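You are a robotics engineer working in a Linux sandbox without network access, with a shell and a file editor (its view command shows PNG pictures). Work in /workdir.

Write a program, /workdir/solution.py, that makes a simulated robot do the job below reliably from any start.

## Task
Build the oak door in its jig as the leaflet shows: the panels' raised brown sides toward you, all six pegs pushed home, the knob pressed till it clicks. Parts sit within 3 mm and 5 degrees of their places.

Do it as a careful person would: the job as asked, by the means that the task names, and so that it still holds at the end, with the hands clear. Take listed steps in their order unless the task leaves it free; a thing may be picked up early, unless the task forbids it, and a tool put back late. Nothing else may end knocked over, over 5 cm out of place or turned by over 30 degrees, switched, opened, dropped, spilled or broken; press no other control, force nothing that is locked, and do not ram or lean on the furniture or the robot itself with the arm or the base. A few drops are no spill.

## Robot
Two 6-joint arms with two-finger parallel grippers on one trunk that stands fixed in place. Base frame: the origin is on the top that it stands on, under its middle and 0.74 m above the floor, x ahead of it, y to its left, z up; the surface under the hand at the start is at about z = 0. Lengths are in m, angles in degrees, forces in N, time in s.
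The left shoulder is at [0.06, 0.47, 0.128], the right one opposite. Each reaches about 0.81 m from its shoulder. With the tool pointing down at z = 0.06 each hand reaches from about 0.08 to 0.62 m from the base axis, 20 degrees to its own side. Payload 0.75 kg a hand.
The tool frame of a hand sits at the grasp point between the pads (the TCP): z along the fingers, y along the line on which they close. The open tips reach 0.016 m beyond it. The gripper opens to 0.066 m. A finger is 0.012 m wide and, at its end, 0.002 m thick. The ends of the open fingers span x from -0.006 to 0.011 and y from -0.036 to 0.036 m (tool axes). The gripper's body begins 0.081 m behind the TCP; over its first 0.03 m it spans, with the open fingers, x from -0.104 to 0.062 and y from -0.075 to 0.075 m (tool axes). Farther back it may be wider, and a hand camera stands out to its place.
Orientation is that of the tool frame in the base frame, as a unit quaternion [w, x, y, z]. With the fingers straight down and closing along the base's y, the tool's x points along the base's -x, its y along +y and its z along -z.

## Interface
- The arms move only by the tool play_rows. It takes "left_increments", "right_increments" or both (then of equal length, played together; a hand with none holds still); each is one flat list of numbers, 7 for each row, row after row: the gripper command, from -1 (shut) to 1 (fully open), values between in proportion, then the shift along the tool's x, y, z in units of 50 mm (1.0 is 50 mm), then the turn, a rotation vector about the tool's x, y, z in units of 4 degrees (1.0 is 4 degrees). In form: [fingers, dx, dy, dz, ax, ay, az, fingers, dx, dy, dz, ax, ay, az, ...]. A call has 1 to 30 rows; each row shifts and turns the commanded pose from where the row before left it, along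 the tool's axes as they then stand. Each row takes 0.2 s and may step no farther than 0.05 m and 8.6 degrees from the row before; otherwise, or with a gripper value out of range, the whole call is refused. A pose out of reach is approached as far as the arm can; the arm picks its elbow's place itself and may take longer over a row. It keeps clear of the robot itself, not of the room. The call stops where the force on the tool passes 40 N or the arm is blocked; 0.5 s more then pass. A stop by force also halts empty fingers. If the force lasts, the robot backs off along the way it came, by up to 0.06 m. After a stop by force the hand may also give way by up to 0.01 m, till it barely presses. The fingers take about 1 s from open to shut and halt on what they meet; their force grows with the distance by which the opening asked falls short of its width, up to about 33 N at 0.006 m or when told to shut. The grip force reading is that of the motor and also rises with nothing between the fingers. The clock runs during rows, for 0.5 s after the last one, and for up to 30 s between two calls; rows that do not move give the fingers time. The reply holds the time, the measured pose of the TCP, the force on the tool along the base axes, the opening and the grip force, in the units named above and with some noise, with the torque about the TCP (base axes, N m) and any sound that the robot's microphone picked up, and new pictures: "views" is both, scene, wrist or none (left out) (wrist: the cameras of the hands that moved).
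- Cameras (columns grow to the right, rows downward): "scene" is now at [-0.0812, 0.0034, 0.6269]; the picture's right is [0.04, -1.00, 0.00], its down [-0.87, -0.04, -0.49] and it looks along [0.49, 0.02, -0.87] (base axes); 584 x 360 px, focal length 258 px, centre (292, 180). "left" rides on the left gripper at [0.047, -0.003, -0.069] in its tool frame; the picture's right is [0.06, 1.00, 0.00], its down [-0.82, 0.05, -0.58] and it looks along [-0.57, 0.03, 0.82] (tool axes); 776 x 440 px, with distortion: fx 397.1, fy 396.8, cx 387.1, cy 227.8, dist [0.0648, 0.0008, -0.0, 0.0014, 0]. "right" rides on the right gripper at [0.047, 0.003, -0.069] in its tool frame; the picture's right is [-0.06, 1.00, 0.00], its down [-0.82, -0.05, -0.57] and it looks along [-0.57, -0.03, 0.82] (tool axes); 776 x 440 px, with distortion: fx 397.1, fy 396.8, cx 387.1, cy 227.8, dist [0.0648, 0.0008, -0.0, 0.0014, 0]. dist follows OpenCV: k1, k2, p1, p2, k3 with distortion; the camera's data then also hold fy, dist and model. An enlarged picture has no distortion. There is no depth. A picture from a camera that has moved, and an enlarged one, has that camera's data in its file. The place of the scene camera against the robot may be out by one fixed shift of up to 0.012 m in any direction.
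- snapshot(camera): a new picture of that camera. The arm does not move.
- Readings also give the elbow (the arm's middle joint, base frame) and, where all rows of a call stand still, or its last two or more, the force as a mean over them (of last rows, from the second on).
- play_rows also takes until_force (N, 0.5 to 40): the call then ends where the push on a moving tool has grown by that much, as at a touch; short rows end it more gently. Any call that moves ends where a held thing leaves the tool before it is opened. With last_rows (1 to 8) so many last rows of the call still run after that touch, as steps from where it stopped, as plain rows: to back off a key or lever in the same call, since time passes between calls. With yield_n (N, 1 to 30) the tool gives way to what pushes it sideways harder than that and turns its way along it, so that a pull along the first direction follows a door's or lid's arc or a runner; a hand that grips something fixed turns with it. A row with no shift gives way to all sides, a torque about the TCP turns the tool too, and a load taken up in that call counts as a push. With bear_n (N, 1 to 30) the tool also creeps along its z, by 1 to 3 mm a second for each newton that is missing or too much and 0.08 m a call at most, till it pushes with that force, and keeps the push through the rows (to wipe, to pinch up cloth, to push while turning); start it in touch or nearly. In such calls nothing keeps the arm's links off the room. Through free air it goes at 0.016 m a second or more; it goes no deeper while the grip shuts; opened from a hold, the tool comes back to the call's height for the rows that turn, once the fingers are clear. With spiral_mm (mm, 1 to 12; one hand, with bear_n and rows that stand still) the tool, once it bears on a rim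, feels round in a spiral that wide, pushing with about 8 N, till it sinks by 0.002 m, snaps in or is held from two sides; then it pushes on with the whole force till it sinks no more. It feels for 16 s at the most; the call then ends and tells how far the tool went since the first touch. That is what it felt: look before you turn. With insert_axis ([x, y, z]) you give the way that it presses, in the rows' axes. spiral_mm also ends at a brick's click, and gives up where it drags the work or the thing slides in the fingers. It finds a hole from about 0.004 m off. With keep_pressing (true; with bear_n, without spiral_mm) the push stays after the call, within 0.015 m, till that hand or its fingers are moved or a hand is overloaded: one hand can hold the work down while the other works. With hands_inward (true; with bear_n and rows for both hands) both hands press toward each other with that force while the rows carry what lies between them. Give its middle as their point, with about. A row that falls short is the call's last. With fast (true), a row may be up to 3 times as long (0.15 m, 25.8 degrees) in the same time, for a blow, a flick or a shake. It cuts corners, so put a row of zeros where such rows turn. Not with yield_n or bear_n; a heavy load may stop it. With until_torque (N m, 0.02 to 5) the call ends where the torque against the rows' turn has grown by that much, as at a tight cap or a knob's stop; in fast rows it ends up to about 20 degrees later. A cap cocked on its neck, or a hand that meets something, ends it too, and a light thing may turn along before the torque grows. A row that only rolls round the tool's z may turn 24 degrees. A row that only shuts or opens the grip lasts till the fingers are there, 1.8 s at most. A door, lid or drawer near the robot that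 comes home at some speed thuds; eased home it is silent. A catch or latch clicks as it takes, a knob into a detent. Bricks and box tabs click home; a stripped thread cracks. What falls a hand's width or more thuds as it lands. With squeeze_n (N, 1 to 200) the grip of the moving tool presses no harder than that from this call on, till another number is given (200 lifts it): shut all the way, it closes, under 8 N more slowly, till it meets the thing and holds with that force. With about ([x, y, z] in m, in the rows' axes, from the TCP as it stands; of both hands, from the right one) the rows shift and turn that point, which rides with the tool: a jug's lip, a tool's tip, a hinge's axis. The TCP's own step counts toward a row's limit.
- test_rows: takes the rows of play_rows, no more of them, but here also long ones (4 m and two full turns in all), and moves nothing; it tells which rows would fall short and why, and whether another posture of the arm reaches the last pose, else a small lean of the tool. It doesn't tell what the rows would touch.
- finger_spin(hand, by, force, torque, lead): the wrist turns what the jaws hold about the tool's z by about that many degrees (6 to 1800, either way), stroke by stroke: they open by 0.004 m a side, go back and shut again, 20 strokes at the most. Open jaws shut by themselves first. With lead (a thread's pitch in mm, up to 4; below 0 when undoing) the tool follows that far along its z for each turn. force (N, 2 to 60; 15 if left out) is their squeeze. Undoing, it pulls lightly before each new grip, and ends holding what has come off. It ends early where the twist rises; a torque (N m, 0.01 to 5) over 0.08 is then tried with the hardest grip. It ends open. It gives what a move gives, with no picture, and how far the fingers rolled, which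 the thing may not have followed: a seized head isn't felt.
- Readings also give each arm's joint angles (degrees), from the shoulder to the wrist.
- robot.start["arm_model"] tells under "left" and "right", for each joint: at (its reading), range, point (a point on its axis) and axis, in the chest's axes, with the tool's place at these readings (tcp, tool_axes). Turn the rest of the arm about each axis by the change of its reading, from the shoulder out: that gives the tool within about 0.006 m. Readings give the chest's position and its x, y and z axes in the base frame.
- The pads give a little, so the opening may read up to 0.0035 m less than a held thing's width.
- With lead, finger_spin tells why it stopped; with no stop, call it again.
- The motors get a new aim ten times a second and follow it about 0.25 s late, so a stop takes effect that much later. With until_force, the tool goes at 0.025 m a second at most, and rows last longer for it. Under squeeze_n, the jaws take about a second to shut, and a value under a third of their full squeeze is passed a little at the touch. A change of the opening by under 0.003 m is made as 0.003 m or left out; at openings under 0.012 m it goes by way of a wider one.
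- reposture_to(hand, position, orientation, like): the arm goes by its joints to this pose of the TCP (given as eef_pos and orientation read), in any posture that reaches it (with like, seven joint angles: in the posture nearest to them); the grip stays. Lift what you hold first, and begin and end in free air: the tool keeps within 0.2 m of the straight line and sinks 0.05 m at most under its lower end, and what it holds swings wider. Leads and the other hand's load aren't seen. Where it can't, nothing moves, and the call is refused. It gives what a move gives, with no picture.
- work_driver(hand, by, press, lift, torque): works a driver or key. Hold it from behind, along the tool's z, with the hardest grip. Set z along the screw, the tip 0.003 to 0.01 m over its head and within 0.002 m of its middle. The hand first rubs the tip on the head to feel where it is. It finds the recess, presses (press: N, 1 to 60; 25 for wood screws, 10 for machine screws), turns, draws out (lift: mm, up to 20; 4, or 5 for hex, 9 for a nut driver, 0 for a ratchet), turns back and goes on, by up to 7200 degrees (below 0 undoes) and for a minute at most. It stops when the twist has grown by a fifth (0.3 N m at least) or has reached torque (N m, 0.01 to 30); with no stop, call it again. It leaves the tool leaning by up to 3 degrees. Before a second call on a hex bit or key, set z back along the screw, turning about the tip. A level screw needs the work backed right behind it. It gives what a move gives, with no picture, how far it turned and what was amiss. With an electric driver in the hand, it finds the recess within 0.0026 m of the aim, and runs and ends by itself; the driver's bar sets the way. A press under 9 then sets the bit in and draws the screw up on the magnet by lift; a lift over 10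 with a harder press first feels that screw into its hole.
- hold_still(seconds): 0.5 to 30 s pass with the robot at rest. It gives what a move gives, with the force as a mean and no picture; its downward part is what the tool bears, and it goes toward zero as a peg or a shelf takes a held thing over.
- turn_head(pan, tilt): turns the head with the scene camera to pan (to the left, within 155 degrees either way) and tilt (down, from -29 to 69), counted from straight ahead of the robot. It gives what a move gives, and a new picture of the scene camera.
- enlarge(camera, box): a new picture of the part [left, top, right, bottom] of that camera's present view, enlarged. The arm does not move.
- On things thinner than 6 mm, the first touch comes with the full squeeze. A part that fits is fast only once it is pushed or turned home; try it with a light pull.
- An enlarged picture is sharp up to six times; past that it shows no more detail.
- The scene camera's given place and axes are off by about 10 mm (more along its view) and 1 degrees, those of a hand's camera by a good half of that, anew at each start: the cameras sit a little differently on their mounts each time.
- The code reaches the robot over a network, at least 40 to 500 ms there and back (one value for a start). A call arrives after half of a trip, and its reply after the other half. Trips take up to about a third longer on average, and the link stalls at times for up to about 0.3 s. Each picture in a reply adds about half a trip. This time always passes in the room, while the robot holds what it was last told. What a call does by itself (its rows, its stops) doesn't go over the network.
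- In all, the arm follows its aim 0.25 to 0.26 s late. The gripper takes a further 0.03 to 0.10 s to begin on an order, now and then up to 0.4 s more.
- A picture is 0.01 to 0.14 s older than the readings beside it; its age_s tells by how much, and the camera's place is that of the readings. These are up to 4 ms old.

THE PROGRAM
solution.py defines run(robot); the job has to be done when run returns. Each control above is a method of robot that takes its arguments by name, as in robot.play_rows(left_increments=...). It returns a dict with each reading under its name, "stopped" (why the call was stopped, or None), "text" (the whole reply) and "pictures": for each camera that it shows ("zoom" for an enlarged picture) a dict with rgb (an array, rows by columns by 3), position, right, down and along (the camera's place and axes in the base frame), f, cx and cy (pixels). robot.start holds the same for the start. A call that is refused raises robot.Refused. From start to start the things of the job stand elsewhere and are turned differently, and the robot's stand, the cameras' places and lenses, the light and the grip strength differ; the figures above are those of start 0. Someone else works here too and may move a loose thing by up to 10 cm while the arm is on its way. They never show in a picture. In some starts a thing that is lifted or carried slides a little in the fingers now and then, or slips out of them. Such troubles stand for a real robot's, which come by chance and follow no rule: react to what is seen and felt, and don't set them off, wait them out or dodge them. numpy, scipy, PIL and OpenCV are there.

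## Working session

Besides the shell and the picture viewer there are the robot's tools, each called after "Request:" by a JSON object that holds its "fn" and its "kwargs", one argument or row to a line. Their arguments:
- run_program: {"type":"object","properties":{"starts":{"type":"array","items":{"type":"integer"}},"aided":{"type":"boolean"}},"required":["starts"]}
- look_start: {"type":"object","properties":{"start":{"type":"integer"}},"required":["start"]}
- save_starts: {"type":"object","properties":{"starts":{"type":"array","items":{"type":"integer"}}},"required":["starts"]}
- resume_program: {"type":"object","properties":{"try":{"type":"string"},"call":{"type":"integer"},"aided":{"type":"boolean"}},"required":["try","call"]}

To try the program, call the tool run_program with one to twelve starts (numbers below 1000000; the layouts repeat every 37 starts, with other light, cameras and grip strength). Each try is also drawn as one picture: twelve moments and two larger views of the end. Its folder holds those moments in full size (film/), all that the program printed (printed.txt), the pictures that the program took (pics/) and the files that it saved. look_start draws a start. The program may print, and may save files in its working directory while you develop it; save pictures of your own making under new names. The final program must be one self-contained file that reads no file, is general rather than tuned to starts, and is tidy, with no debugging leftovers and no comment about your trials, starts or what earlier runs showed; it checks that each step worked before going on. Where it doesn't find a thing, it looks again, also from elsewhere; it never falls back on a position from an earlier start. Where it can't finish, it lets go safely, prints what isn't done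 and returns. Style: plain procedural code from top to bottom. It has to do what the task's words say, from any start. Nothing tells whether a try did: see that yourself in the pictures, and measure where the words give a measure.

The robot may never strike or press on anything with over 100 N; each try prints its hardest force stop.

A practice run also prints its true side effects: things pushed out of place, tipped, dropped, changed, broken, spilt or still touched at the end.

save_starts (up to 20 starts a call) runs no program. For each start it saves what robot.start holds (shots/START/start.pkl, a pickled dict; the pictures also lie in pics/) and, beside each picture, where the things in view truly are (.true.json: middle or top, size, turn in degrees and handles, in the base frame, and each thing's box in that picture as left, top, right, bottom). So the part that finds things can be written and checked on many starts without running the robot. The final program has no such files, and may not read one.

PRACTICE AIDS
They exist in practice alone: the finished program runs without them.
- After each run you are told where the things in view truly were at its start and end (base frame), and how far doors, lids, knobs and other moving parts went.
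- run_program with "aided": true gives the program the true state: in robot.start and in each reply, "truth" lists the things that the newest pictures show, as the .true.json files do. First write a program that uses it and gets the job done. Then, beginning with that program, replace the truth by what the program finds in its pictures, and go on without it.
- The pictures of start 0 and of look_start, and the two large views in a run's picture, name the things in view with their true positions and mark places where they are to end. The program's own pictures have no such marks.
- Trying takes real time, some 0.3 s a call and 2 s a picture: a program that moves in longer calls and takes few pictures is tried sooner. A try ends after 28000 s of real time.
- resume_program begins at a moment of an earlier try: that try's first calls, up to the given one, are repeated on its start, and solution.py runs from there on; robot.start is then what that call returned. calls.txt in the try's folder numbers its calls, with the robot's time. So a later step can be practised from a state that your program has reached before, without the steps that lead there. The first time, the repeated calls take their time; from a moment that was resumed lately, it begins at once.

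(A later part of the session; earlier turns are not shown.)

```bash
cd /workdir; for s in 75 81 88 92 76 89; do echo == $s; tail -n 12 runs/031_start$s/log.txt | cut -c1-220; done
```

```text
== 75
    ~~~~~~~~~~^^^^^^^^^^^^^^^^^
  File "solution.py", line 2643, in seat_part
    enter_seat(cell, arm, plan.put.seat, plan.put.pose)
    ~~~~~~~~~~^^^^^^^^^^^^^^^^^^^^^^^^^^^^^^^^^^^^^^^^^
  File "solution.py", line 2580, in enter_seat
    carry_to(cell, arm, shifted(P, -seat.axis * seat.clear), seat.mates)
    ~~~~~~~~^^^^^^^^^^^^^^^^^^^^^^^^^^^^^^^^^^^^^^^^^^^^^^^^^^^^^^^^^^^^
  File "solution.py", line 3045, in carry_to
    travel_to(cell,arm,posture(arm.build,best[1]))
                                         ~~~~^^^
TypeError: 'NoneType' object is not subscriptable

== 81
    ~~~~~~~~~~^^^^^^^^^^^^^^^^^
  File "solution.py", line 2643, in seat_part
    enter_seat(cell, arm, plan.put.seat, plan.put.pose)
    ~~~~~~~~~~^^^^^^^^^^^^^^^^^^^^^^^^^^^^^^^^^^^^^^^^^
  File "solution.py", line 2580, in enter_seat
    carry_to(cell, arm, shifted(P, -seat.axis * seat.clear), seat.mates)
    ~~~~~~~~^^^^^^^^^^^^^^^^^^^^^^^^^^^^^^^^^^^^^^^^^^^^^^^^^^^^^^^^^^^^
  File "solution.py", line 3045, in carry_to
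    travel_to(cell,arm,posture(arm.build,best[1]))
                                         ~~~~^^^
TypeError: 'NoneType' object is not subscriptable

== 88
    arm = carry_out(cell, part, plan)
  File "solution.py", line 2404, in carry_out
    lay_down(cell, plan.arm, plan.put.pose)
    ~~~~~~~~^^^^^^^^^^^^^^^^^^^^^^^^^^^^^^^
  File "solution.py", line 2338, in lay_down
    carry_to(cell, arm, shifted(P, 0.025 * EZ))
    ~~~~~~~~^^^^^^^^^^^^^^^^^^^^^^^^^^^^^^^^^^^
  File "solution.py", line 3045, in carry_to
    travel_to(cell,arm,posture(arm.build,best[1]))
                                         ~~~~^^^
TypeError: 'NoneType' object is not subscriptable

== 92
    ~~~~~~~~~~^^^^^^^^^^^^^^^^^
  File "solution.py", line 2643, in seat_part
    enter_seat(cell, arm, plan.put.seat, plan.put.pose)
    ~~~~~~~~~~^^^^^^^^^^^^^^^^^^^^^^^^^^^^^^^^^^^^^^^^^
  File "solution.py", line 2580, in enter_seat
    carry_to(cell, arm, shifted(P, -seat.axis * seat.clear), seat.mates)
    ~~~~~~~~^^^^^^^^^^^^^^^^^^^^^^^^^^^^^^^^^^^^^^^^^^^^^^^^^^^^^^^^^^^^
  File "solution.py", line 3045, in carry_to
    travel_to(cell,arm,posture(arm.build,best[1]))
                                         ~~~~^^^
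TypeError: 'NoneType' object is not subscriptable

== 76
    ~~~~~~~~~~^^^^^^^^^^^^^^^^^
  File "solution.py", line 2643, in seat_part
    enter_seat(cell, arm, plan.put.seat, plan.put.pose)
    ~~~~~~~~~~^^^^^^^^^^^^^^^^^^^^^^^^^^^^^^^^^^^^^^^^^
  File "solution.py", line 2580, in enter_seat
    carry_to(cell, arm, shifted(P, -seat.axis * seat.clear), seat.mates)
    ~~~~~~~~^^^^^^^^^^^^^^^^^^^^^^^^^^^^^^^^^^^^^^^^^^^^^^^^^^^^^^^^^^^^
  File "solution.py", line 3045, in carry_to
    travel_to(cell,arm,posture(arm.build,best[1]))
                                         ~~~~^^^
TypeError: 'NoneType' object is not subscriptable

== 89
    ~~~~~~~~~~^^^^^^^^^^^^^^^^^
  File "solution.py", line 2643, in seat_part
    enter_seat(cell, arm, plan.put.seat, plan.put.pose)
    ~~~~~~~~~~^^^^^^^^^^^^^^^^^^^^^^^^^^^^^^^^^^^^^^^^^
  File "solution.py", line 2580, in enter_seat
    carry_to(cell, arm, shifted(P, -seat.axis * seat.clear), seat.mates)
    ~~~~~~~~^^^^^^^^^^^^^^^^^^^^^^^^^^^^^^^^^^^^^^^^^^^^^^^^^^^^^^^^^^^^
  File "solution.py", line 3045, in carry_to
    travel_to(cell,arm,posture(arm.build,best[1]))
                                         ~~~~^^^
TypeError: 'NoneType' object is not subscriptable
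```

```bash
cd /workdir; grep -nE 'FAULT|SETBACK|PLAN|ENOUGH|CRASH|found|lost' runs/031_start84/log.txt | cut -c1-200 | tail -30; ls runs/031_start84 | head -40
```

```text
41:96/263 PLAN plain stile left jig False 3.17 grip 0 [0 0 5] tool z [0 -0.5 -0.87]
70:146/367 PLAN rail 1 right mortise False 3.08 grip 1 [0 0 15] tool z [0.97 0 -0.26]
98:193/464 PLAN rail 2 right mortise False 4.06 grip 1 [0 0 0] tool z [1 0 0]
128:244/566 PLAN rail 3 right table False 2.86 grip 1 [0 0 0] tool z [-0 -0 -1]
137:273/635 PLAN rail 3 left mortise False 3.96 grip 1 [0 0 0] tool z [1 0 0]
183:339/756 PLAN panel 1 right bay True 0.68 grip 0 [-1.9 -14 35] tool z [-0 0.98 -0.17]
190:356/788 FAULT ['panel1', 'lift', 'done'] [375.14 -297.84 134.47]
191:357/792 SETBACK injected slip
202:372/805 SETBACK no hand can bring the panel 1 to its place
214:381/805 PLAN panel 2 right bay True 0.62 grip 0 [-1.9 -14 35] tool z [-0 0.74 -0.67]
268:478/1011 SETBACK no hand can bring the panel 1 to its place
281:488/1011 SETBACK no hand can bring the panel 1 to its place
294:498/1011 SETBACK no hand can bring the panel 1 to its place
307:508/1011 SETBACK no hand can bring the panel 1 to its place
320:518/1011 SETBACK no hand can bring the panel 1 to its place
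333:528/1011 SETBACK no hand can bring the panel 1 to its place
344:538/1011 SETBACK no hand can bring the panel 1 to its place
calls.txt
cp_panel2_475.bin
cp_plainstile_143.bin
cp_rail1_189.bin
cp_rail2_240.bin
cp_rail3_335.bin
cp_setback_357.bin
cp_setback_372.bin
cp_setback_478.bin
cp_setback_488.bin
cp_setback_498.bin
cp_setback_508.bin
cp_setback_518.bin
cp_setback_528.bin
cp_start_93.bin
film
film.png
log.txt
moves.pkl
pics
printed.txt
snap0106.jpg
snap0107.jpg
snap0111.jpg
snap0112.jpg
snap0116.jpg
snap0117.jpg
snap0120.jpg
snap0121.jpg
snap0135.jpg
snap0136.jpg
snap0138.jpg
snap0139.jpg
snap0142.jpg
snap0143.jpg
snap0155.jpg
snap0159.jpg
snap0160.jpg
snap0165.jpg
snap0166.jpg
```

View /workdir/runs/031_start84/film.png

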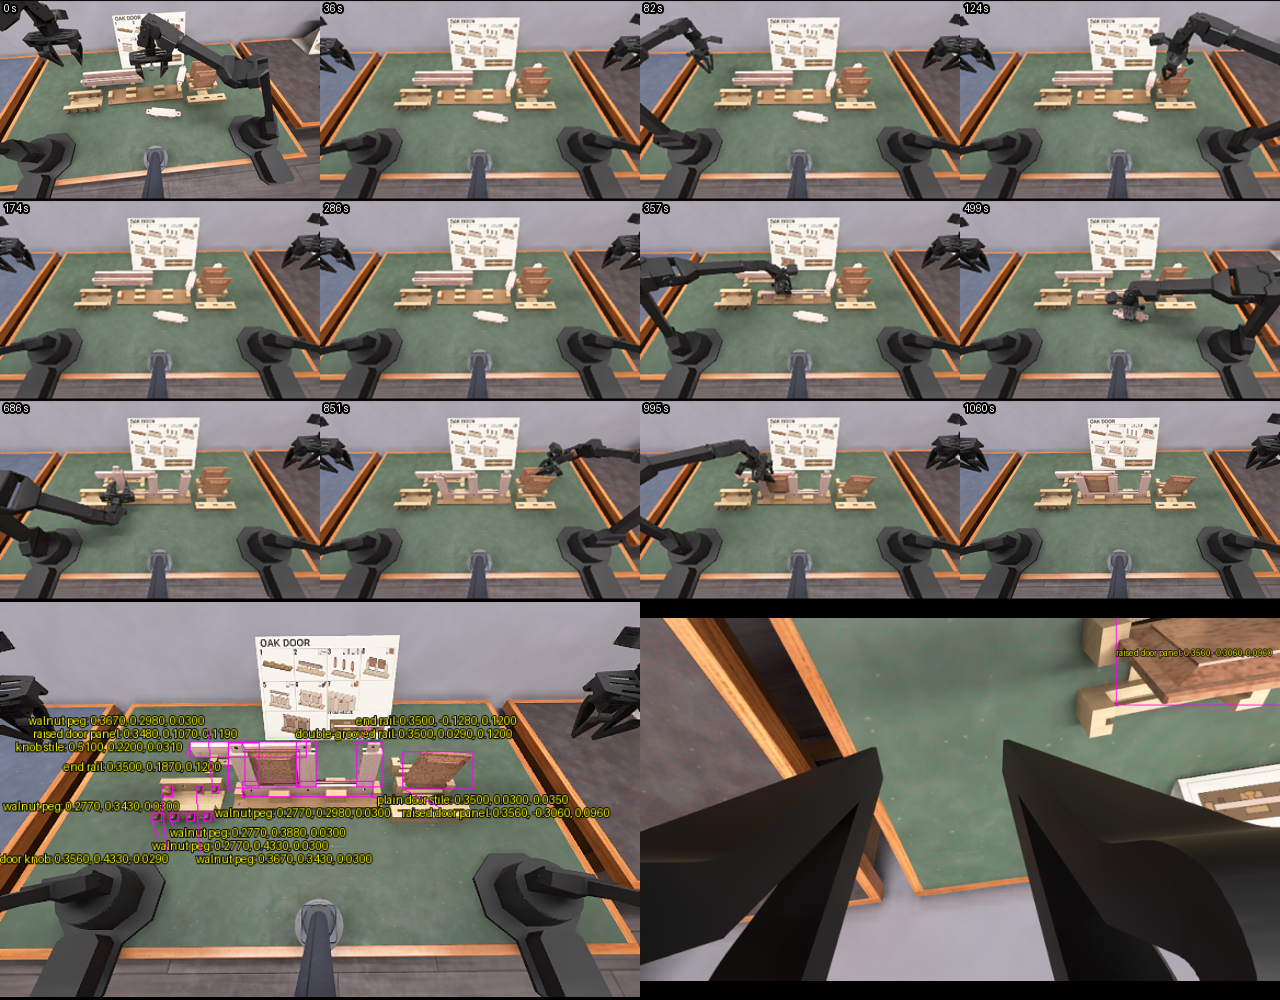

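```bash
cd /workdir; cat src/l_grip.py
```

```text
# ---------------------------------------------------------------- choosing grips
# A grip is a pose of the tool in a part's axes. A seat is where a part is to go, and the straight way into it.

TIP, EYE = np.array([3.4, 0, 16.5]) * MM, np.array([47, 0, -69]) * MM
ROLLS = [pose(rotation=rot(EX * angle * DEG)) for angle in range(0, 360, 15)]


def grips_at(middle, closing, angles, beyond, width, opening, worth=0.0):
    """Grips that close along that axis on the middle (mm), with the tips beyond it; angle 0 points down its z."""
    zero = -EZ if closing != 2 else EY
    grips = []
    for angle in angles:
        along = rot(np.eye(3)[closing] * angle * DEG) @ zero
        for sign in (1, -1):
            G = frame((0, 0, 0), sign * np.eye(3)[closing], along)
            G[:3, 3] = np.array(middle) * MM + beyond * MM * along - G[:3, :3] @ TIP
            grips.append(Record(pose=G, closing=closing, middle=np.array(middle) * MM, width=width * MM,
                                opening=opening * MM, worth=worth))
    return grips


def grips_of(kind):
    round_about, grips = range(0, 360, 15), []
    if kind == "rail":
        for z in (-45, -30, -15, 0, 15, 30, 45):
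            worth = -(z / 36) ** 2
            for angles, beyond in (((75, 90, 105, 255, 270, 285), 6), ((45, 60, 120, 135, 225, 240, 300, 315), 4.6)):
                grips += grips_at((0, 0, z), 1, angles, beyond, 45, 66, worth)
            grips += grips_at((0, 0, z), 1, (15, 30, 150, 165, 195, 210, 330, 345), 8, 45, 66, worth - 0.3)
            grips += grips_at((0, 0, z), 1, (45, 60, 75, 90, 105, 120, 135, 225, 240, 255, 270, 285, 300, 315), 1.5, 45, 55, worth - 1)
            grips += grips_at((0, 0, z), 0, round_about, 8, 19, 40, worth)
            for side in (-1, 1):
                grips += grips_at((0, 11 * side, z), 0, np.arange(-45, 46, 15) - 90 * side, 3, 19, 29, worth - 0.7)
        for z in (-77, 77):
            grips += grips_at((0, 0, z), 1, [side * angle for side in (-1, 1) for angle in range(45, 136, 15)], 3.5, 27, 40, -2.8)
            grips += grips_at((0, 0, z), 0, round_about, 6, 7, 20, -2.8)
    if kind == "stile":
        for y in (-60, -45, -30, -15, 0, 15, 30, 45, 60):
            grips += grips_at((0, y, 5), 0, range(-50, 51, 10), 7, 19, 40, -(y / 35) ** 2)
            grips += grips_at((0, y, 11), 0, range(-45, 46, 15), 3, 19, 29, -0.7 - (y / 35) ** 2)
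            grips += grips_at((0, y, -5), 0, range(135, 226, 15), 7, 19, 40, -(y / 35) ** 2)
            grips += grips_at((0, y, 0), 2, (45, 60, 90, 120, 135, 225, 240, 270, 300, 315), 5, 45, 66, -1 - (y / 35) ** 2)
    if kind == "panel":
        for y in (-27, -14, 0, 14, 27):
            grips += grips_at((-1.9, y, 35), 0, range(-80, 81, 8), 6, 14.2, 36, -abs(y) / 60)
    if kind == "peg":
        grips += grips_at((-10, 0, 0), 1, range(7, -91, -8), 3.5, 15, 30)
        grips += grips_at((-6.5, 0, 0), 1, (15, 23, 31), 3.5, 15, 26, -0.3)
    if kind == "knob":
        grips += grips_at((-17.8, 0, 0), 1, range(15, -91, -8), 4.5, 26.2, 42)
    return grips


GRIPS = {kind: grips_of(kind) for kind in ("rail", "stile", "panel", "peg", "knob")}
PEG_END_GRIPS = grips_at((-16, 0, 0), 1, (-8, -4, 0, 4, 8), 3.5, 15, 26, -0.5)
POKES = grips_at((0, 0, 0), 1, range(-34, -83, -12), 0, 0, 0)


def likenesses(part):
    """The turns of a part, in its own axes, that its grips don't cover and that leave it looking the same."""
    return ROLLS if is_round(part) else [np.eye(4)]


def seat_of(name, poses, axis, stages, worth=0.0, mates=(), play=0.0):
    """stages: how far (mm) before home the part is clear of all, first meets its mates, and is safely caught by them.

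    play: how far the mates give way along the axis before they bear."""
    clear, depth, caught = np.array(stages) * MM
    return Record(name=name, poses=poses, axis=axis, clear=clear, depth=depth, caught=caught, worth=worth, mates=list(mates), play=play)


def ease(q):
    """0 where an arm moves freely, and less toward its joints' ends, its full stretch and a straight wrist."""
    return -(max(0, 1 - joint_room(q) / (20 * DEG)) ** 2 + max(0, (STRETCHED - q[2]) / (25 * DEG) + 0.8) ** 2
             + max(0, 1 - (q[4] - JOINT_LOW[4]) / (25 * DEG)) ** 2)


def stations(arm, poses):
    """The joint sets at these tool poses, if straight ways lead from each to the next."""
    sets = []
    for T in poses:
        q = posture(arm.build, T, 3 * DEG)
        if q is None or (sets and np.abs(q - sets[-1]).max() > 70 * DEG):
            return None
        sets.append(q)
    return sets


def backed(T, by):
    return T @ pose((0, 0, -by))


def stand_off(part):
    return 0.06 if part.kind == "panel" else 0.045


def way_out(cell, part):
    """The shift that takes the part clear of what it lies on or in."""
    T = place(part)
    boxes = boxes_of([t for t in scene_of(cell) if t is not part])
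    if is_round(part):
        shank = np.arange(0, part.shape.high[0], MM)
        buried = shank[box_gaps(boxes, apply(T, np.outer(shank, EX)), 0.02) < -1.5 * MM]
        if len(buried):
            return -T[:3, 0] * (part.shape.high[0] - buried[0] + 0.0065)
    points, best = apply(T, part.skin), None
    for side in [np.zeros(3)] + [rot_z(a * DEG) @ EX * lean for lean in (0.35, 0.9) for a in range(0, 360, 45)]:
        heights = np.r_[2, 5, 9, 14, 20, 27, 35, 45, 56, np.arange(70, 70 if side.any() else 190, 15)] * MM
        gaps = np.array([box_gaps(boxes, points + unit(EZ + side) * h, 0.02) for h in heights])
        clear = np.flatnonzero((gaps.min(1) > 0.008) & (heights > 0.025))
        k = clear[0] if len(clear) else 8
        sunk = (np.minimum(box_gaps(boxes, points, 0.02), 0) - gaps[:k + 1]).max()
        merit = -max(sunk, 0.3 * MM) / MM - 0.3 * norm(side) + min(gaps[k].min(), 0.008) / 0.008 - heights[k] / 0.2
        if best is None or merit > best[0]:
            best = merit, unit(EZ + side) * heights[k]
    return best[1]


def hand_spaces(cell, arm, part, at, spare):
    """For each opening that the part's grips use: the space with the part at that pose."""
    other = other_arm(cell, arm)
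    things = [t for t in scene_of(cell) + (other.parts if travel(other.q, PARK[other.hand]) < 0.05 else []) if t is not part]
    things.append(thing(part.name, part.shape, at))
    things += [t for t in cell.ghosts if norm(place(t)[:3, 3] - at[:3, 3]) > 0.01]
    return {g.opening: space_of(arm, things, min(g.opening, g.width + spare))
            for g in {g.opening: g for g in part.grips}.values()}


def approach_merit(arm, space, T, back, shift, graze=0.0):
    """How good it is to come straight to the tool pose from behind, and to move from it by the shift; or None.

    graze: by how much the hand's margins may be cut into, at a heavy cost."""
    sets = stations(arm, [backed(T, back), T, shifted(T, shift)])
    if sets is None:
        return None
    room = clearance(space, sets[1], 0.07)
    if room < 1.2 * MM - graze:
        return None
    around = min(clearance(space, q, 0.07) for q in (sets[0], sets[2], (sets[0] + sets[1]) / 2, (sets[1] + sets[2]) / 2))
    cut = max(1.2 * MM - room, 1.5 * MM - around)
    if cut > graze:
        return None
    from_post = min((norm_rows(apply(U, PALM_BALLS[:, :3])[:, :2]) - PALM_BALLS[:, 3]).min() for U in (T, backed(T, back)))
    return (min(room, 0.005) / 0.008 - (max(0.0, 0.006 - around) / 0.004) ** 2 + min(ease(q) for q in sets)
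            - (cut > 0) * (1.5 + cut / MM) - (max(0.0, 0.06 - from_post) / 0.035) ** 2)


def takings(cell, arm, part, at, shift, grips):
    """For each of the grips (by index) that can take the part from the pose: its merit and the part's pose to use."""
    spaces, back, found = hand_spaces(cell, arm, part, at, 1.0), stand_off(part), {}
    for k in grips:
        g = part.grips[k]
        for S in likenesses(part):
            T = at @ S @ g.pose
            merit = approach_merit(arm, spaces[g.opening], T, back, shift, 2.5 * MM) if T[2, 2] < 0.3 else None
            if merit is not None:
                merit += g.worth - 0.8 * abs(T[2, 1])
                if k not in found or merit > found[k].merit:
                    found[k] = Record(merit=merit, likeness=S)
    return found


def puttings(cell, arm, part, seats, grips):
    """For each of the grips (by index) that can put the part into a seat: its merit, that seat and the part's pose."""
    back, found = stand_off(part) * 0.7, {}
    for seat in seats:
        shift = -seat.axis * seat.clear
        for P in seat.poses:
            spaces = hand_spaces(cell, arm, part, P, 0.01)
            for k in grips:
                g = part.grips[k]
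                for S in likenesses(part):
                    T = P @ S @ g.pose
                    merit = approach_merit(arm, spaces[g.opening], T, back, shift) if T[2, 2] < 0.3 else None
                    if merit is not None:
                        merit += seat.worth + g.worth + seat_worth(part, seat, P @ S, T)
                        if k not in found or merit > found[k].merit:
                            found[k] = Record(merit=merit, seat=seat, pose=P @ S)
    return found


def seat_worth(part, seat, P, T):
    """A rail is best held low with the camera above the fingers, and a peg so that its head doesn't hide its tip."""
    if part.kind == "rail" and seat.name != "table":
        return -(apply(T, TIP)[2] - P[2, 3]) / 0.04 + T[2, 0]
    if seat.name == "hole":
        sight = unit(P[:3, 3] - apply(T, EYE))
        return -(max(0.0, 40 - math.acos(sight @ seat.axis) / DEG) / 18) ** 2
    return 0.0


def best_poke(cell, part):
    """The arm and tool pose with which the edge of the shut fingertips best bears on a round part that is home."""
    back, axis, found = apply(part.home, part.shape.low * EX), part.seat.axis, []
    for arm in [arm for arm in cell.arms.values() if arm.load is None]:
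        space = space_for(cell, arm, [part], 0.0)
        for S, g in itertools.product(ROLLS[::2], POKES):
            T = S @ g.pose
            T = shifted(T, back - apply(T, TIP + 4 * MM * np.sign(T[:3, 0] @ axis) * EX))
            merit = approach_merit(arm, space, T, 0.01, -0.025 * axis) if T[2, 2] < 0.1 else None
            if merit is not None:
                found.append(Record(merit=merit + T[:3, 2] @ axis, arm=arm, pose=T, point=back))
    return max(found, key=lambda poke: poke.merit, default=None)


def direct_plans(cell, part, seats):
    """For each arm: the grips that take the part from where it is, and those that put it into a seat."""
    part.grips, holder = list(GRIPS[part.kind]), holder_of(cell, part)
    if holder:
        part.grips.append(Record(**{**vars(holder.hold), "pose": inv(part.local), "worth": 0.0}))
        takes = {holder.hand: {len(part.grips) - 1: Record(merit=1.0, likeness=np.eye(4))}, OTHER[holder.hand]: {}}
    else:
        shift = way_out(cell, part)
        takes = {hand: takings(cell, arm, part, place(part), shift, range(len(part.grips))) for hand, arm in cell.arms.items()}
    return takes, {hand: puttings(cell, arm, part, seats, range(len(part.grips))) for hand, arm in cell.arms.items()}


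def holder_of(cell, part):
    return next((arm for arm in cell.arms.values() if arm.load is part), None)


def best_pair(takes, puts):
    """The best of the grips that are in both: its merit and index."""
    return max([(take.merit + puts[k].merit, k) for k, take in takes.items() if k in puts], default=(-np.inf, None))


def best_few(found, count):
    """The best half of that many grips, and as many others spread over the rest."""
    order = sorted(found, key=lambda k: -found[k].merit)
    rest = order[count // 2:]
    return order[:count // 2] + rest[::max(1, 2 * len(rest) // count)]


def table_seats(cell, part, count, faces, room):
    """Random places on the table, with that much room round them, for the part turned to one of the faces."""
    boxes = boxes_of([t for t in scene_of(cell) + cell.ghosts if t is not part])
    seats = []
    for _ in range(count * 30):
        face = cell.random.integers(len(faces))
        R = rot_z(cell.random.uniform(0, 2 * math.pi)) @ faces[face]
        P = pose((cell.random.uniform(0.1, 0.55), cell.random.normal() * 0.17, -(part.skin @ R[2]).min()), R)
        if box_gaps(boxes, apply(P, part.skin) * (1, 1, 0) + 0.02 * EZ, 0.05).min() > room:
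            seats.append(seat_of("table", [P], -EZ, (27, 0, 0), -0.5 * (face > 1)))
            if len(seats) == count:
                break
    return seats


def table_plan(cell, part, takes, puts):
    """The best way to lay the part down where a hand can take it on to its seat; failing that, just to lay it down."""
    sides = [rot(axis * side * 90 * DEG) for axis in (EY, EX) for side in (1, -1)]
    faces, best = sides if part.kind == "rail" else [np.eye(3)], None
    for seat in table_seats(cell, part, 120, faces, 0.018):
        P = seat.poses[0]
        onward = max(best_pair(takings(cell, arm, part, P, 0.03 * EZ, best_few(puts[hand], 12)), puts[hand])[0]
                     for hand, arm in cell.arms.items())
        onward = max(onward, -9 - 5 * norm(P[:2, 3] - (0.25, 0)))
        for hand, arm in cell.arms.items():
            if best is None or onward + 1.4 > best.merit:
                lays = puttings(cell, arm, part, [seat], best_few(takes[hand], 16))
                merit, k = best_pair(takes[hand], lays)
                if k is not None and (best is None or merit + onward > best.merit):
                    best = Record(merit=merit + onward, arm=arm, grip=part.grips[k], take=takes[hand][k], put=lays[k], meeting=None)
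    return best


def hands_apart(first, second):
    """The least gap between the hands of two grips, open or shut, as either backs off."""
    palm = boxes_of([thing("palm", PALM, pose(EZ))])
    own, balls = [np.vstack([hand_balls(g.width), hand_balls(g.opening)]) for g in (first, second)]
    gaps = []
    for A, B in ((first.pose, second.pose), (backed(first.pose, 0.03), second.pose), (first.pose, backed(second.pose, 0.03))):
        points = apply(inv(A) @ B, balls[:, :3])
        gaps += [(norm_rows(points[:, None] - own[:, :3]) - own[:, 3] - balls[:, 3:]).min(),
                 (box_gaps(palm, points + EZ, 0.1) - balls[:, 3]).min()]
    return min(gaps)


def passing_plan(cell, part, takes, puts):
    """The best way to pass the part in the air from a hand that can take it to one that can seat it."""
    grips, best = part.grips, None
    pairs = sorted(((takes[hand][a].merit + puts[OTHER[hand]][b].merit, hand, a, b) for hand in HANDS
                    for a in best_few(takes[hand], 80) for b in best_few(puts[OTHER[hand]], 24)), reverse=True)
    pairs = itertools.islice((p for p in pairs if hands_apart(grips[p[2]], grips[p[3]]) > 0.006), 25)
    things = [t for t in scene_of(cell) if t is not part]
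    for merit, hand, a, b in pairs:
        giver, taker = cell.arms[hand], cell.arms[OTHER[hand]]
        for _ in range(60):
            P = pose(cell.random.uniform((0.2, -0.15, 0.25), (0.45, 0.15, 0.38)),
                     rot(cell.random.normal(size=3) * cell.random.choice([0.25, 1.0])))
            sets = [stations(arm, [P @ g.pose, backed(P @ g.pose, stand_off(part))]) for arm, g in ((giver, grips[a]), (taker, grips[b]))]
            if None in sets:
                continue
            total = merit + min(ease(q) for pair in sets for q in pair) - 0.3 * norm(rotvec(P))
            if best is not None and total < best.merit:
                continue
            held = apply(inv(grips[a].pose), part.skin)
            limbs = [limb_balls(chain(arm.build, pair[0])[1]) for arm, pair in zip((giver, taker), sets)]
            if (all(clearance(space_of(arm, things, OPEN, held if arm is giver else None), q) > 0.03
                    for arm, pair in zip((giver, taker), sets) for q in pair)
                    and norm_rows(limbs[0][:, None, :3] - limbs[1][:, :3]).min() > 0.14):
                best = Record(merit=total, arm=giver, grip=grips[a], take=takes[hand][a], meeting=P, second=grips[b],
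                              put=puts[taker.hand][b])
    return best
```

```bash
cd /workdir; sed -n 183,216p runs/031_start84/log.txt | cut -c1-200; sed -n 256,282p runs/031_start84/log.txt | cut -c1-200; cat src/m_take.py
```

```text
339/756 PLAN panel 1 right bay True 0.68 grip 0 [-1.9 -14 35] tool z [-0 0.98 -0.17]
344/768   fit panel 1 0.82 0.71 235 [0.7 -0.6 -0.1 -0.3 -0.5 0.2] sd [0.2 0.5 0.4 0.5 0.2 0.2]
348/774   fit panel 1 0.94 0.8 268 [-0.1 0.3 -0 -0.1 0.1 -0.1] sd [0.1 0.4 0.3 0.5 0.1 0.1]
351/778   fit panel 1 0.86 0.73 292 [0.1 0.1 0.1 0.2 -0.1 -0] sd [0.1 0.2 0.3 0.4 0.1 0.1]
351/778   at grip [1.1 0.6 0.5 0.1 -0.6 0.2]
353/783   shut 13.4
356/788   fit panel 1 0.81 0.66 305 [-0.6 -0.7 0.6 0.3 -0 -0.6] sd [0.1 0.2 0.3 0.4 0.1 0.1]
356/788 FAULT ['panel1', 'lift', 'done'] [375.14 -297.84 134.47]
357/792 SETBACK injected slip
364/805   fit rail 1 0.87 0.87 120 [-0.3 -0.8 -0.3 0.1 -0.2 -0.1] sd [0.7 0.3 1.3 0.4 0.9 1]
364/805  seated rail 1 True [-0.3 -0.8 -0.3 0.1 -0.2 -0.1]
365/805   fit rail 2 0.92 0.8 118 [-0.1 -0.2 -0.7 0.1 -0.2 0.3] sd [0.8 0.2 1.4 0.3 1 0.9]
365/805  seated rail 2 True [-0.1 -0.2 -0.7 0.1 -0.2 0.3]
366/805   fit rail 3 0.79 0.81 120 [-0 -0.2 -0.9 0.1 -0.3 -0.1] sd [0.7 0.4 1.3 0.5 0.9 1]
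366/805  seated rail 3 True [-0 -0.2 -0.9 0.1 -0.3 -0.1]
372/805   fit knob stile 0.99 0.99 146 [-0.1 0.2 0 0 -0.2 0] sd [0.6 0.9 0.5 0.6 0.9 0.6]
372/805   fit panel 2 0.71 0.6 120 [-0.3 0 -0 -0.1 0.3 -0.1] sd [0.7 0.6 0.5 0.6 0.5 0.6]
372/805 seek panel 1 [375.26 -297.3 79.71] [378 -300 84] (np.float64(0.23), 0.28, 103, True)
372/805 seek panel 1 [384 -280 12] [403 -324 74] (np.float64(0.62), 0.42, 179, True)
372/805 SETBACK no hand can bring the panel 1 to its place
373/805   fit rail 1 0.87 0.87 119 [-0.3 -0.8 -0.3 0.1 -0.2 -0.1] sd [0.7 0.3 1.3 0.4 0.9 1]
373/805  seated rail 1 True [-0.3 -0.8 -0.3 0.1 -0.2 -0.1]
374/805   fit rail 2 0.92 0.79 118 [-0.1 -0.2 -0.7 0.1 -0.2 0.3] sd [0.8 0.2 1.4 0.3 1 0.9]
374/805  seated rail 2 True [-0.1 -0.2 -0.7 0.1 -0.2 0.3]
375/805   fit rail 3 0.8 0.81 120 [-0 -0.2 -0.9 0.1 -0.3 -0.1] sd [0.7 0.4 1.3 0.5 0.9 1]
375/805  seated rail 3 True [-0 -0.2 -0.9 0.1 -0.3 -0.1]
381/805   fit knob stile 0.99 0.99 146 [-0.1 0.2 0 0 -0.2 0] sd [0.6 0.9 0.5 0.6 0.9 0.6]
381/805   fit panel 1 0.56 0.45 182 [-0.1 0.2 0 -0.4 0.1 -0.3] sd [0.7 0.6 0.5 0.6 0.5 0.5]
381/805   fit panel 1 0.57 0.38 178 [1.7 -1.2 0.4 -1.5 -1.4 -1] sd [1.1 0.8 1.2 0.7 0.6 0.6]
381/805   fit panel 1 0.56 0.51 177 [0.1 -0.1 0 -0.1 -0.1 -0.1] sd [0.7 0.6 0.5 0.6 0.5 0.5]
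381/805   fit panel 2 0.82 0.61 101 [-0.3 0 0 -0.1 0.3 -0.1] sd [0.7 0.6 0.5 0.6 0.5 0.6]
381/805 PLAN panel 2 right bay True 0.62 grip 0 [-1.9 -14 35] tool z [-0 0.74 -0.67]
386/839   fit panel 2 0.89 0.71 209 [0.3 -0.1 -0.1 -0 -0.1 -0] sd [0.2 0.5 0.3 0.3 0.2 0.1]
389/844   fit panel 2 0.87 0.72 228 [-0.1 0.3 -0.1 0.2 0.1 -0.1] sd [0.1 0.4 0.2 0.2 0.1 0.1]
461/980  sink 34.6 [-0.9 0.7 34.6 -0 -0.2 -0] F [-2.2 1.8 -4.1]
462/982  sink 24.64 [-0.2 0.7 24.6 0.2 -0.2 -0] F [0.5 -2 -1.5]
463/985  sink 15.76 [-0.8 -0.2 15.8 -0.4 -0.4 -0.1] F [0.9 -0.8 -1]
464/987  sink 5.5 [-0.2 0.7 5.5 0.2 -0.2 0] F [-3.1 2.7 -4.3]
465/989  sink 0.1 [0.2 -0.3 0.1 -0.4 -0.6 -0] F [2.5 -3.2 1.4]
468/990   fit panel 2 0.8 0.54 354 [0.5 -0.2 -0.2 -0.1 -0.9 -0.1] sd [0.2 0.5 0.3 0.7 0.1 0.1]
468/990   wrist [0.3 0 0 -0 0 -0]
468/990  stopped 1.29 1.53
471/994   fit panel 2 0.77 0.39 369 [0.2 -0.8 -1.1 0.4 0 -0] sd [0.2 0.5 0.3 0.6 0.1 0.1]
471/994  seated panel 2 True [0.2 -0.8 -1.1 0.4 0 -0]
475/1000   fit panel 2 0.79 0.48 311 [0.2 -0.6 -1.7 0.4 0.2 -0] sd [0.2 0.5 0.5 0.6 0.2 0.1]
475/1000  seated panel 2 True [0.2 -0.6 -1.7 0.4 0.2 -0]
478/1011 SETBACK no hand can bring the panel 1 to its place
479/1011   fit panel 2 0.89 0.84 46 [-0.3 -0.7 -3.8 0.3 -1.1 0.3] sd [0.8 0.6 1.5 0.7 1 0.8]
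479/1011  seated panel 2 True [-0.3 -0.7 -3.8 0.3 -1.1 0.3]
480/1011   fit rail 1 0.86 0.87 118 [-0.3 -0.6 -0.4 0.2 -0.2 -0] sd [0.7 0.4 1.3 0.4 0.9 1]
480/1011  seated rail 1 True [-0.3 -0.6 -0.4 0.2 -0.2 -0]
481/1011   fit rail 2 0.92 0.81 115 [-0 -0.5 -0.4 0.1 -0.1 0.3] sd [0.8 0.2 1.4 0.3 1 0.9]
481/1011  seated rail 2 True [-0 -0.5 -0.4 0.1 -0.1 0.3]
482/1011   fit rail 3 0.75 0.76 93 [0.1 -0.3 -0.5 0 -0.2 0.2] sd [0.7 0.4 1.3 0.5 0.9 1]
482/1011  seated rail 3 True [0.1 -0.3 -0.5 0 -0.2 0.2]
488/1011   fit knob stile 1.0 1.0 126 [0.1 0.1 0 0.1 -0.4 0.1] sd [0.6 1.2 0.5 0.7 1 0.7]
488/1011   fit panel 1 0.57 0.45 182 [-0 0.1 0 0.1 0 0.2] sd [0.7 0.6 0.5 0.6 0.5 0.5]
488/1011   fit panel 1 0.57 0.25 182 [-0.1 0.2 0.1 0.2 0 0.3] sd [1.1 0.9 1.2 0.7 0.6 0.6]
488/1011   fit panel 1 0.57 0.44 182 [-0 0 0 0.1 -0 0.1] sd [0.7 0.6 0.5 0.6 0.5 0.5]
488/1011 SETBACK no hand can bring the panel 1 to its place
489/1011   fit panel 2 0.91 0.88 46 [-0.3 -0.7 -3.8 0.3 -1.1 0.3] sd [0.8 0.6 1.5 0.7 1 0.8]


# ---------------------------------------------------------------- taking a part and carrying it

def fit_part(cell, part, views, spread):
    """Fit the part near where it is thought to be. Gives how well the views then bear it out, from 0 to 1."""
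    size = norm(part.shape.high - part.shape.low)
    before = part.local  # dev
    spread = spread * ((1, 1, 1, 0, 1, 1) if is_round(part) else 1)
    swing = spread[:3].max() + spread[3:].max() * min(size, 0.12) / 4
    reach = int(np.clip(max(2 * swing * v.f / norm(place(v.camera)[:3, 3] - place(part)[:3, 3]) for v in views), 8, 70))
    result = fit(views, [part], scene_of(cell), [(part, spread)], (reach, 20, 8, 4) if reach > 36 else (reach, 8, 4),
                 3 if is_round(part) else 6)
    log("  fit", part.name, round(result.overall, 2), round(result.weakest, 2), result.total, mm(gap(before, part.local)), "sd", mm(np.sqrt(np.diag(result.covariance))))
    return min(result.overall, 0.35 + result.weakest) if result.total >= 20 else 0.0


def slid_fit(cell, part, views, local, spread):
    """A stile's long edges fit anywhere along its length. Gives the best fit with it slid that way, and its pose."""
    fits = []
    for y in (-48, -36, -24, -12, 12, 24, 36, 48):
        part.local = local @ pose((0, y * MM, 0))
        fit_part(cell, part, views, slack((0.5, 5, 0.5), 0.3))
        fits.append((fit_part(cell, part, views, spread), part.local))
    return max(fits, key=lambda fitted: fitted[0])


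def locate(cell, part, views, close, wide):
    """Fit the part within the close spread or, failing that, the wide one. Unless made out, it stays put."""
    before = part.local
    best = fit_part(cell, part, views, close), part.local
    if best[0] < (0.5 if is_round(part) else 0.6):
        part.local = before
        fit_part(cell, part, views, wide)
        second = fit_part(cell, part, views, close), part.local
        best = second if second[0] > best[0] + 0.08 else best
    if part.kind == "stile" and 0.35 < best[0] < 0.75:
        slid = slid_fit(cell, part, views, best[1], close)
        best = slid if slid[0] > max(best[0] + 0.15, 0.7) else best
    part.local = best[1] if best[0] > 0.42 else before
    return best[0] > 0.42


def best_fit(cell, part, views, starts, spread, least=0.42):
    """Fit the part from each of the poses on, and keep the best. Unless made out, it stays put."""
    best = least, place(part), False
    for T in starts:
        if best[0] < 0.88:
            put(part, T)
            best = max(best, (fit_part(cell, part, views, spread), place(part), True), key=lambda fitted: fitted[0])
    put(part, best[1])
    return best[2]


def refit(cell, part, views, shift, turn):
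    """Locate a resting part, which is least likely to be off in height."""
    upright = np.abs(place(part)[2, :3]) > 0.9
    return locate(cell, part, views, *[slack(np.where(upright, shift / 3, shift) * k, turn * k) for k in (1, 2.5)])


def hold_slack(arm, shift, turn):
    """How far the load may have moved in the fingers: hardly along their line, and mostly round it."""
    along = np.arange(3) == arm.hold.closing
    return slack(np.where(along, min(shift / 2.5, 0.8), shift), np.where(along, turn, min(turn / 2.5, 1.6)))


def unload(arm, lost):
    part, arm.load = arm.load, None
    if part and part.parent is arm.tool:
        attach(part, None)
        part.lost, part.rest = lost, part.rest if lost else place(part)


def holds(arm):
    return abs(arm.opening - arm.hold.width + 1.0 * MM) < 4.5 * MM


def check_hold(arm):
    if arm.load and not holds(arm):
        name = arm.load.name
        unload(arm, True)
        raise Setback("the %s is not between the fingers" % name)


def head_zoom(part):
    return {"stile": 2.0, "rail": 3.3, "panel": 3.0}.get(part.kind, 6.0)


def sight_load(cell, arm, mates=None, shift=2.0, turn=4.0, nose=None):
    """Find the load in the hand; with mates, as it lies against them and the fixtures, and most closely at its nose."""
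    check_hold(arm)
    part, views = arm.load, [look(cell, arm)]
    if not is_round(part):
        views.append(head_look(cell, place(part)[:3, 3] - 0.04 * EZ, head_zoom(part)) if nose is None
                     else head_look(cell, nose, 1.5 * head_zoom(part)))
    seen = locate(cell, part, views, hold_slack(arm, shift, turn), hold_slack(arm, 7, 14))
    if seen and mates is not None:
        W = arm.wrist.local
        free = [(arm.wrist, slack(0.6, 0.15)), (part, hold_slack(arm, 0.8, 1.5))]
        fit(views, [part] + mates + cell.fixtures, scene_of(cell), free, (5, 4), 5)
        T = place(part)
        log("  wrist", mm(gap(W, arm.wrist.local)))
        arm.wrist.local = W
        put(part, T)
    snap(views, cell)
    return seen


def search_hand(cell, arm):
    """Find a load that has swung far round in the fingers."""
    part, T = arm.load, place(arm.load)
    views = [look(cell, arm), head_look(cell, place(arm.tool)[:3, 3], head_zoom(part))]
    starts = [turned_about(T, apply(T, arm.hold.middle), place(arm.tool)[:3, 1] * side * angle * DEG)
              for angle in range(15, 130, 15) for side in (-1, 1)]
    seen = best_fit(cell, part, views, starts, hold_slack(arm, 3, 8), 0.6)
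    snap(views, cell)
    log("SEARCH hand", seen, mm(gap(T, place(part))))
    return seen


def shut_on(cell, arm, part, g):
    set_fingers(cell, arm, 0)
    log("  shut", arm.opening / MM)
    arm.hold = g
    if not holds(arm):
        part.lost = holder_of(cell, part) is None
        let_go(cell, arm, part, g.opening)
        raise Setback("the fingers don't get hold of the %s" % part.name)
    T = inv(place(arm.tool)) @ place(part)
    line = T[:3, g.closing] * np.sign(T[1, g.closing])
    middle = apply(T, g.middle)
    T = shifted(turned_about(T, middle, np.cross(line, EY)), -middle[1] * EY)
    arm.load, part.parent, part.local, part.steady = part, arm.tool, T, False


def reach_in(cell, arm, part, g, likeness):
    """Bring the open fingers round the part, looking at it on the way."""
    arm.grip, expected = 2 * g.opening / OPEN - 1, place(part)
    goal = posture(arm.build, backed(expected @ likeness @ g.pose, stand_off(part)))
    if goal is None:
        raise Setback("the %s is out of reach" % part.name)
    travel_to(cell, arm, goal)
    for back in (stand_off(part), 0.02, 0):
        if back < stand_off(part):
            T = backed(place(part) @ likeness @ g.pose, back)
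            slide(cell, arm, T, free=back > 0)
            home_in(cell, arm, T, apply(T, TIP), miss_weights(0.04), 1.5 * MM, 2)
        views = [look(cell, arm)]
        if part.kind in ("panel", "stile"):
            views.append(head_look(cell, place(part)[:3, 3], head_zoom(part)))
        seen = refit(cell, part, views, *((2.5, 2.5) if back == stand_off(part) else (1.0, 1.0)))
        astray = norm(gap(place(arm.tool), backed(place(part) @ likeness @ g.pose, back))[:3])
        if astray > (0.012 if back else 0.004) or not seen:
            snap(views, cell)
            part.lost = not seen and holder_of(cell, part) is None
            if apart(part, expected, place(part)) < 0.005:
                arm.barred.append(arm.q)
            slide(cell, arm, backed(place(arm.tool), stand_off(part) - back), free=False)
            raise Setback("the fingers don't find the %s where it was" % part.name)
    snap(views, cell)
    log("  at grip", mm(gap(place(arm.tool), place(part) @ likeness @ g.pose)))


def take(cell, arm, part, g, likeness, share=1.0):
    """Grip the part and bring it that share of its way out; where it won't come, put it back."""
    part.rest = place(part)
    reach_in(cell, arm, part, g, likeness)
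    put(part, place(part) @ likeness)
    shift = way_out(cell, part) * share
    shut_on(cell, arm, part, g)
    begin, short = place(arm.tool), 0.0
    for _ in range(2):
        short = slide(cell, arm, shifted(begin, shift), 0.008, free=False, boost=short)
        if (shift - gap(begin, place(arm.tool))[:3]) @ unit(shift) < (8 if shift[2] > 0.01 else 4) * MM:
            return sight_load(cell, arm)
    arm.barred.append(arm.q)
    slide(cell, arm, begin, 0.006, free=False)
    let_go(cell, arm, part)
    raise Setback("the %s won't come out" % part.name)


def draw_forward(cell, part, plan):
    """Draw a peg partly out of its rack, where the plan has no safe grip for it. Tells whether that was done."""
    if part.kind != "peg" or holder_of(cell, part) or (plan and plan.take.merit > -1):
        return False
    shift, part.grips = way_out(cell, part), GRIPS["peg"] + PEG_END_GRIPS
    found = [(taking, arm, part.grips[k]) for arm in cell.arms.values() if norm(shift * (1, 1, 0)) > 0.024
             for k, taking in takings(cell, arm, part, place(part), 0.38 * shift, range(len(part.grips))).items()
             if plan is None or taking.merit > plan.take.merit + 0.5]
    if found:
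        taking, arm, g = max(found, key=lambda choice: choice[0].merit)
        log("PLAN draw", part.name, taking.merit, g.middle / MM)
        take(cell, arm, part, g, taking.likeness, 0.38)
        let_go(cell, arm, part)
        refit(cell, part, [look(cell, arm)], 2, 3)
    return bool(found)


def tool_for(arm, P):
    """The tool's pose at which its load is at P."""
    return P @ inv(arm.load.local)


def carry_to(cell, arm, P, mates=None):
    part, before = arm.load, arm.load.local
    goal = posture(arm.build, tool_for(arm, P))
    if goal is None:
        raise Setback("the %s can't be brought to its place with this hold" % part.name)
    travel_to(cell, arm, goal)
    if not sight_load(cell, arm, mates):
        raise Setback("the %s can't be made out in the hand" % part.name)
    if norm(gap(before, part.local)[3:]) > 12 * DEG:
        raise Setback("the %s has turned in the fingers" % part.name)


def let_go(cell, arm, part, opening=None):
    """Open the fingers, just a little unless told otherwise, and draw them back."""
    set_fingers(cell, arm, opening or min(arm.hold.opening, arm.hold.width + 0.01))
    unload(arm, False)
    slide(cell, arm, backed(place(arm.tool), stand_off(part) * 0.7), free=False)


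def lay_down(cell, arm, P):
    part = arm.load
    carry_to(cell, arm, shifted(P, 0.025 * EZ))
    slide(cell, arm, tool_for(arm, shifted(P, 0.004 * EZ)), 0.008)
    slide(cell, arm, tool_for(arm, shifted(P, -0.001 * EZ)), 0.003, free=False)
    let_go(cell, arm, part)
    put(part, P)
    view = look(cell, arm)
    part.lost = not refit(cell, part, [view], 3, 5)
    snap([view], cell)


def set_down(cell, arm):
    """Put the load on a free piece of the table, as flat as its hold allows, and leave it to be found again."""
    part, space, choices = arm.load, space_for(cell, arm, opening=arm.hold.opening), []
    faces = [rot_y(angle * DEG) @ part.local[:3, :3] for angle in range(120, 241, 15)]
    for room in (0.02, 0.045):
        for seat in table_seats(cell, part, 150, faces, room):
            T = tool_for(arm, seat.poses[0])
            T[2, 3] = max(T[2, 3] + 0.003, TIP[2] + 0.005)
            merit = approach_merit(arm, space, T, 0.04, 0.04 * EZ)
            if merit is not None:
                choices.append((merit + room / 0.02 - 3 * norm(T[:2, 3] - (0.25, 0)) - seat.poses[0][2, 3] / 0.015, T))
    if not choices:
        raise Setback("there is no free place for the %s" % part.name)
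    T = max(choices, key=lambda choice: choice[0])[1]
    log("PLAN set down", part.name, T[:3, 3] / MM)
    travel_to(cell, arm, posture(arm.build, backed(T, 0.04)))
    try:
        slide(cell, arm, backed(T, -0.002), 0.004, free=False)
    finally:
        let_go(cell, arm, part, arm.hold.opening)
        part.lost = True


def pass_on(cell, giver, plan):
    part, taker = giver.load, other_arm(cell, giver)
    carry_to(cell, giver, plan.meeting)
    reach_in(cell, taker, part, plan.second, np.eye(4))
    shut_on(cell, taker, part, plan.second)
    set_fingers(cell, giver, giver.hold.opening)
    giver.load = None
    slide(cell, giver, backed(place(giver.tool), stand_off(part)), free=False)
    park(cell, giver)
    sight_load(cell, taker)


def best_plan(cell, part, seats):
    """The best way to get the part toward a seat: straight there, or by way of the table or the other hand."""
    takes, puts = direct_plans(cell, part, seats)
    (merit, k), hand = max(((best_pair(takes[hand], puts[hand]), hand) for hand in HANDS), key=lambda pair: pair[0][0])
    plans = []
    if k is not None:
        plans.append(Record(merit=merit + 2, arm=cell.arms[hand], grip=part.grips[k], take=takes[hand][k], put=puts[hand][k], meeting=None))
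    if merit < max([p.merit for found in puts.values() for p in found.values()], default=0) - 1.2:
        plans.append(None if part.kind == "panel" else table_plan(cell, part, takes, puts))
        plans.append(passing_plan(cell, part, takes, puts) if part.kind in ("panel", "stile") else None)
    return max((p for p in plans if p), key=lambda p: p.merit, default=None)


def carry_out(cell, part, plan):
    """Gives the arm that then holds the part, if it is not laid down."""
    log("PLAN", part.name, plan.arm.hand, plan.put.seat.name, plan.meeting is not None, plan.merit, "grip", plan.grip.closing, plan.grip.middle / MM, "tool z", (plan.put.pose @ plan.grip.pose)[:3, 2])
    if plan.arm.load is not part:
        take(cell, plan.arm, part, plan.grip, plan.take.likeness)
    if plan.meeting is not None:
        pass_on(cell, plan.arm, plan)
    elif plan.put.seat.name == "table":
        lay_down(cell, plan.arm, plan.put.pose)
    return holder_of(cell, part)


def park_free_arms(cell):
    for arm in cell.arms.values():
        if arm.load is None:
            park(cell, arm)
```

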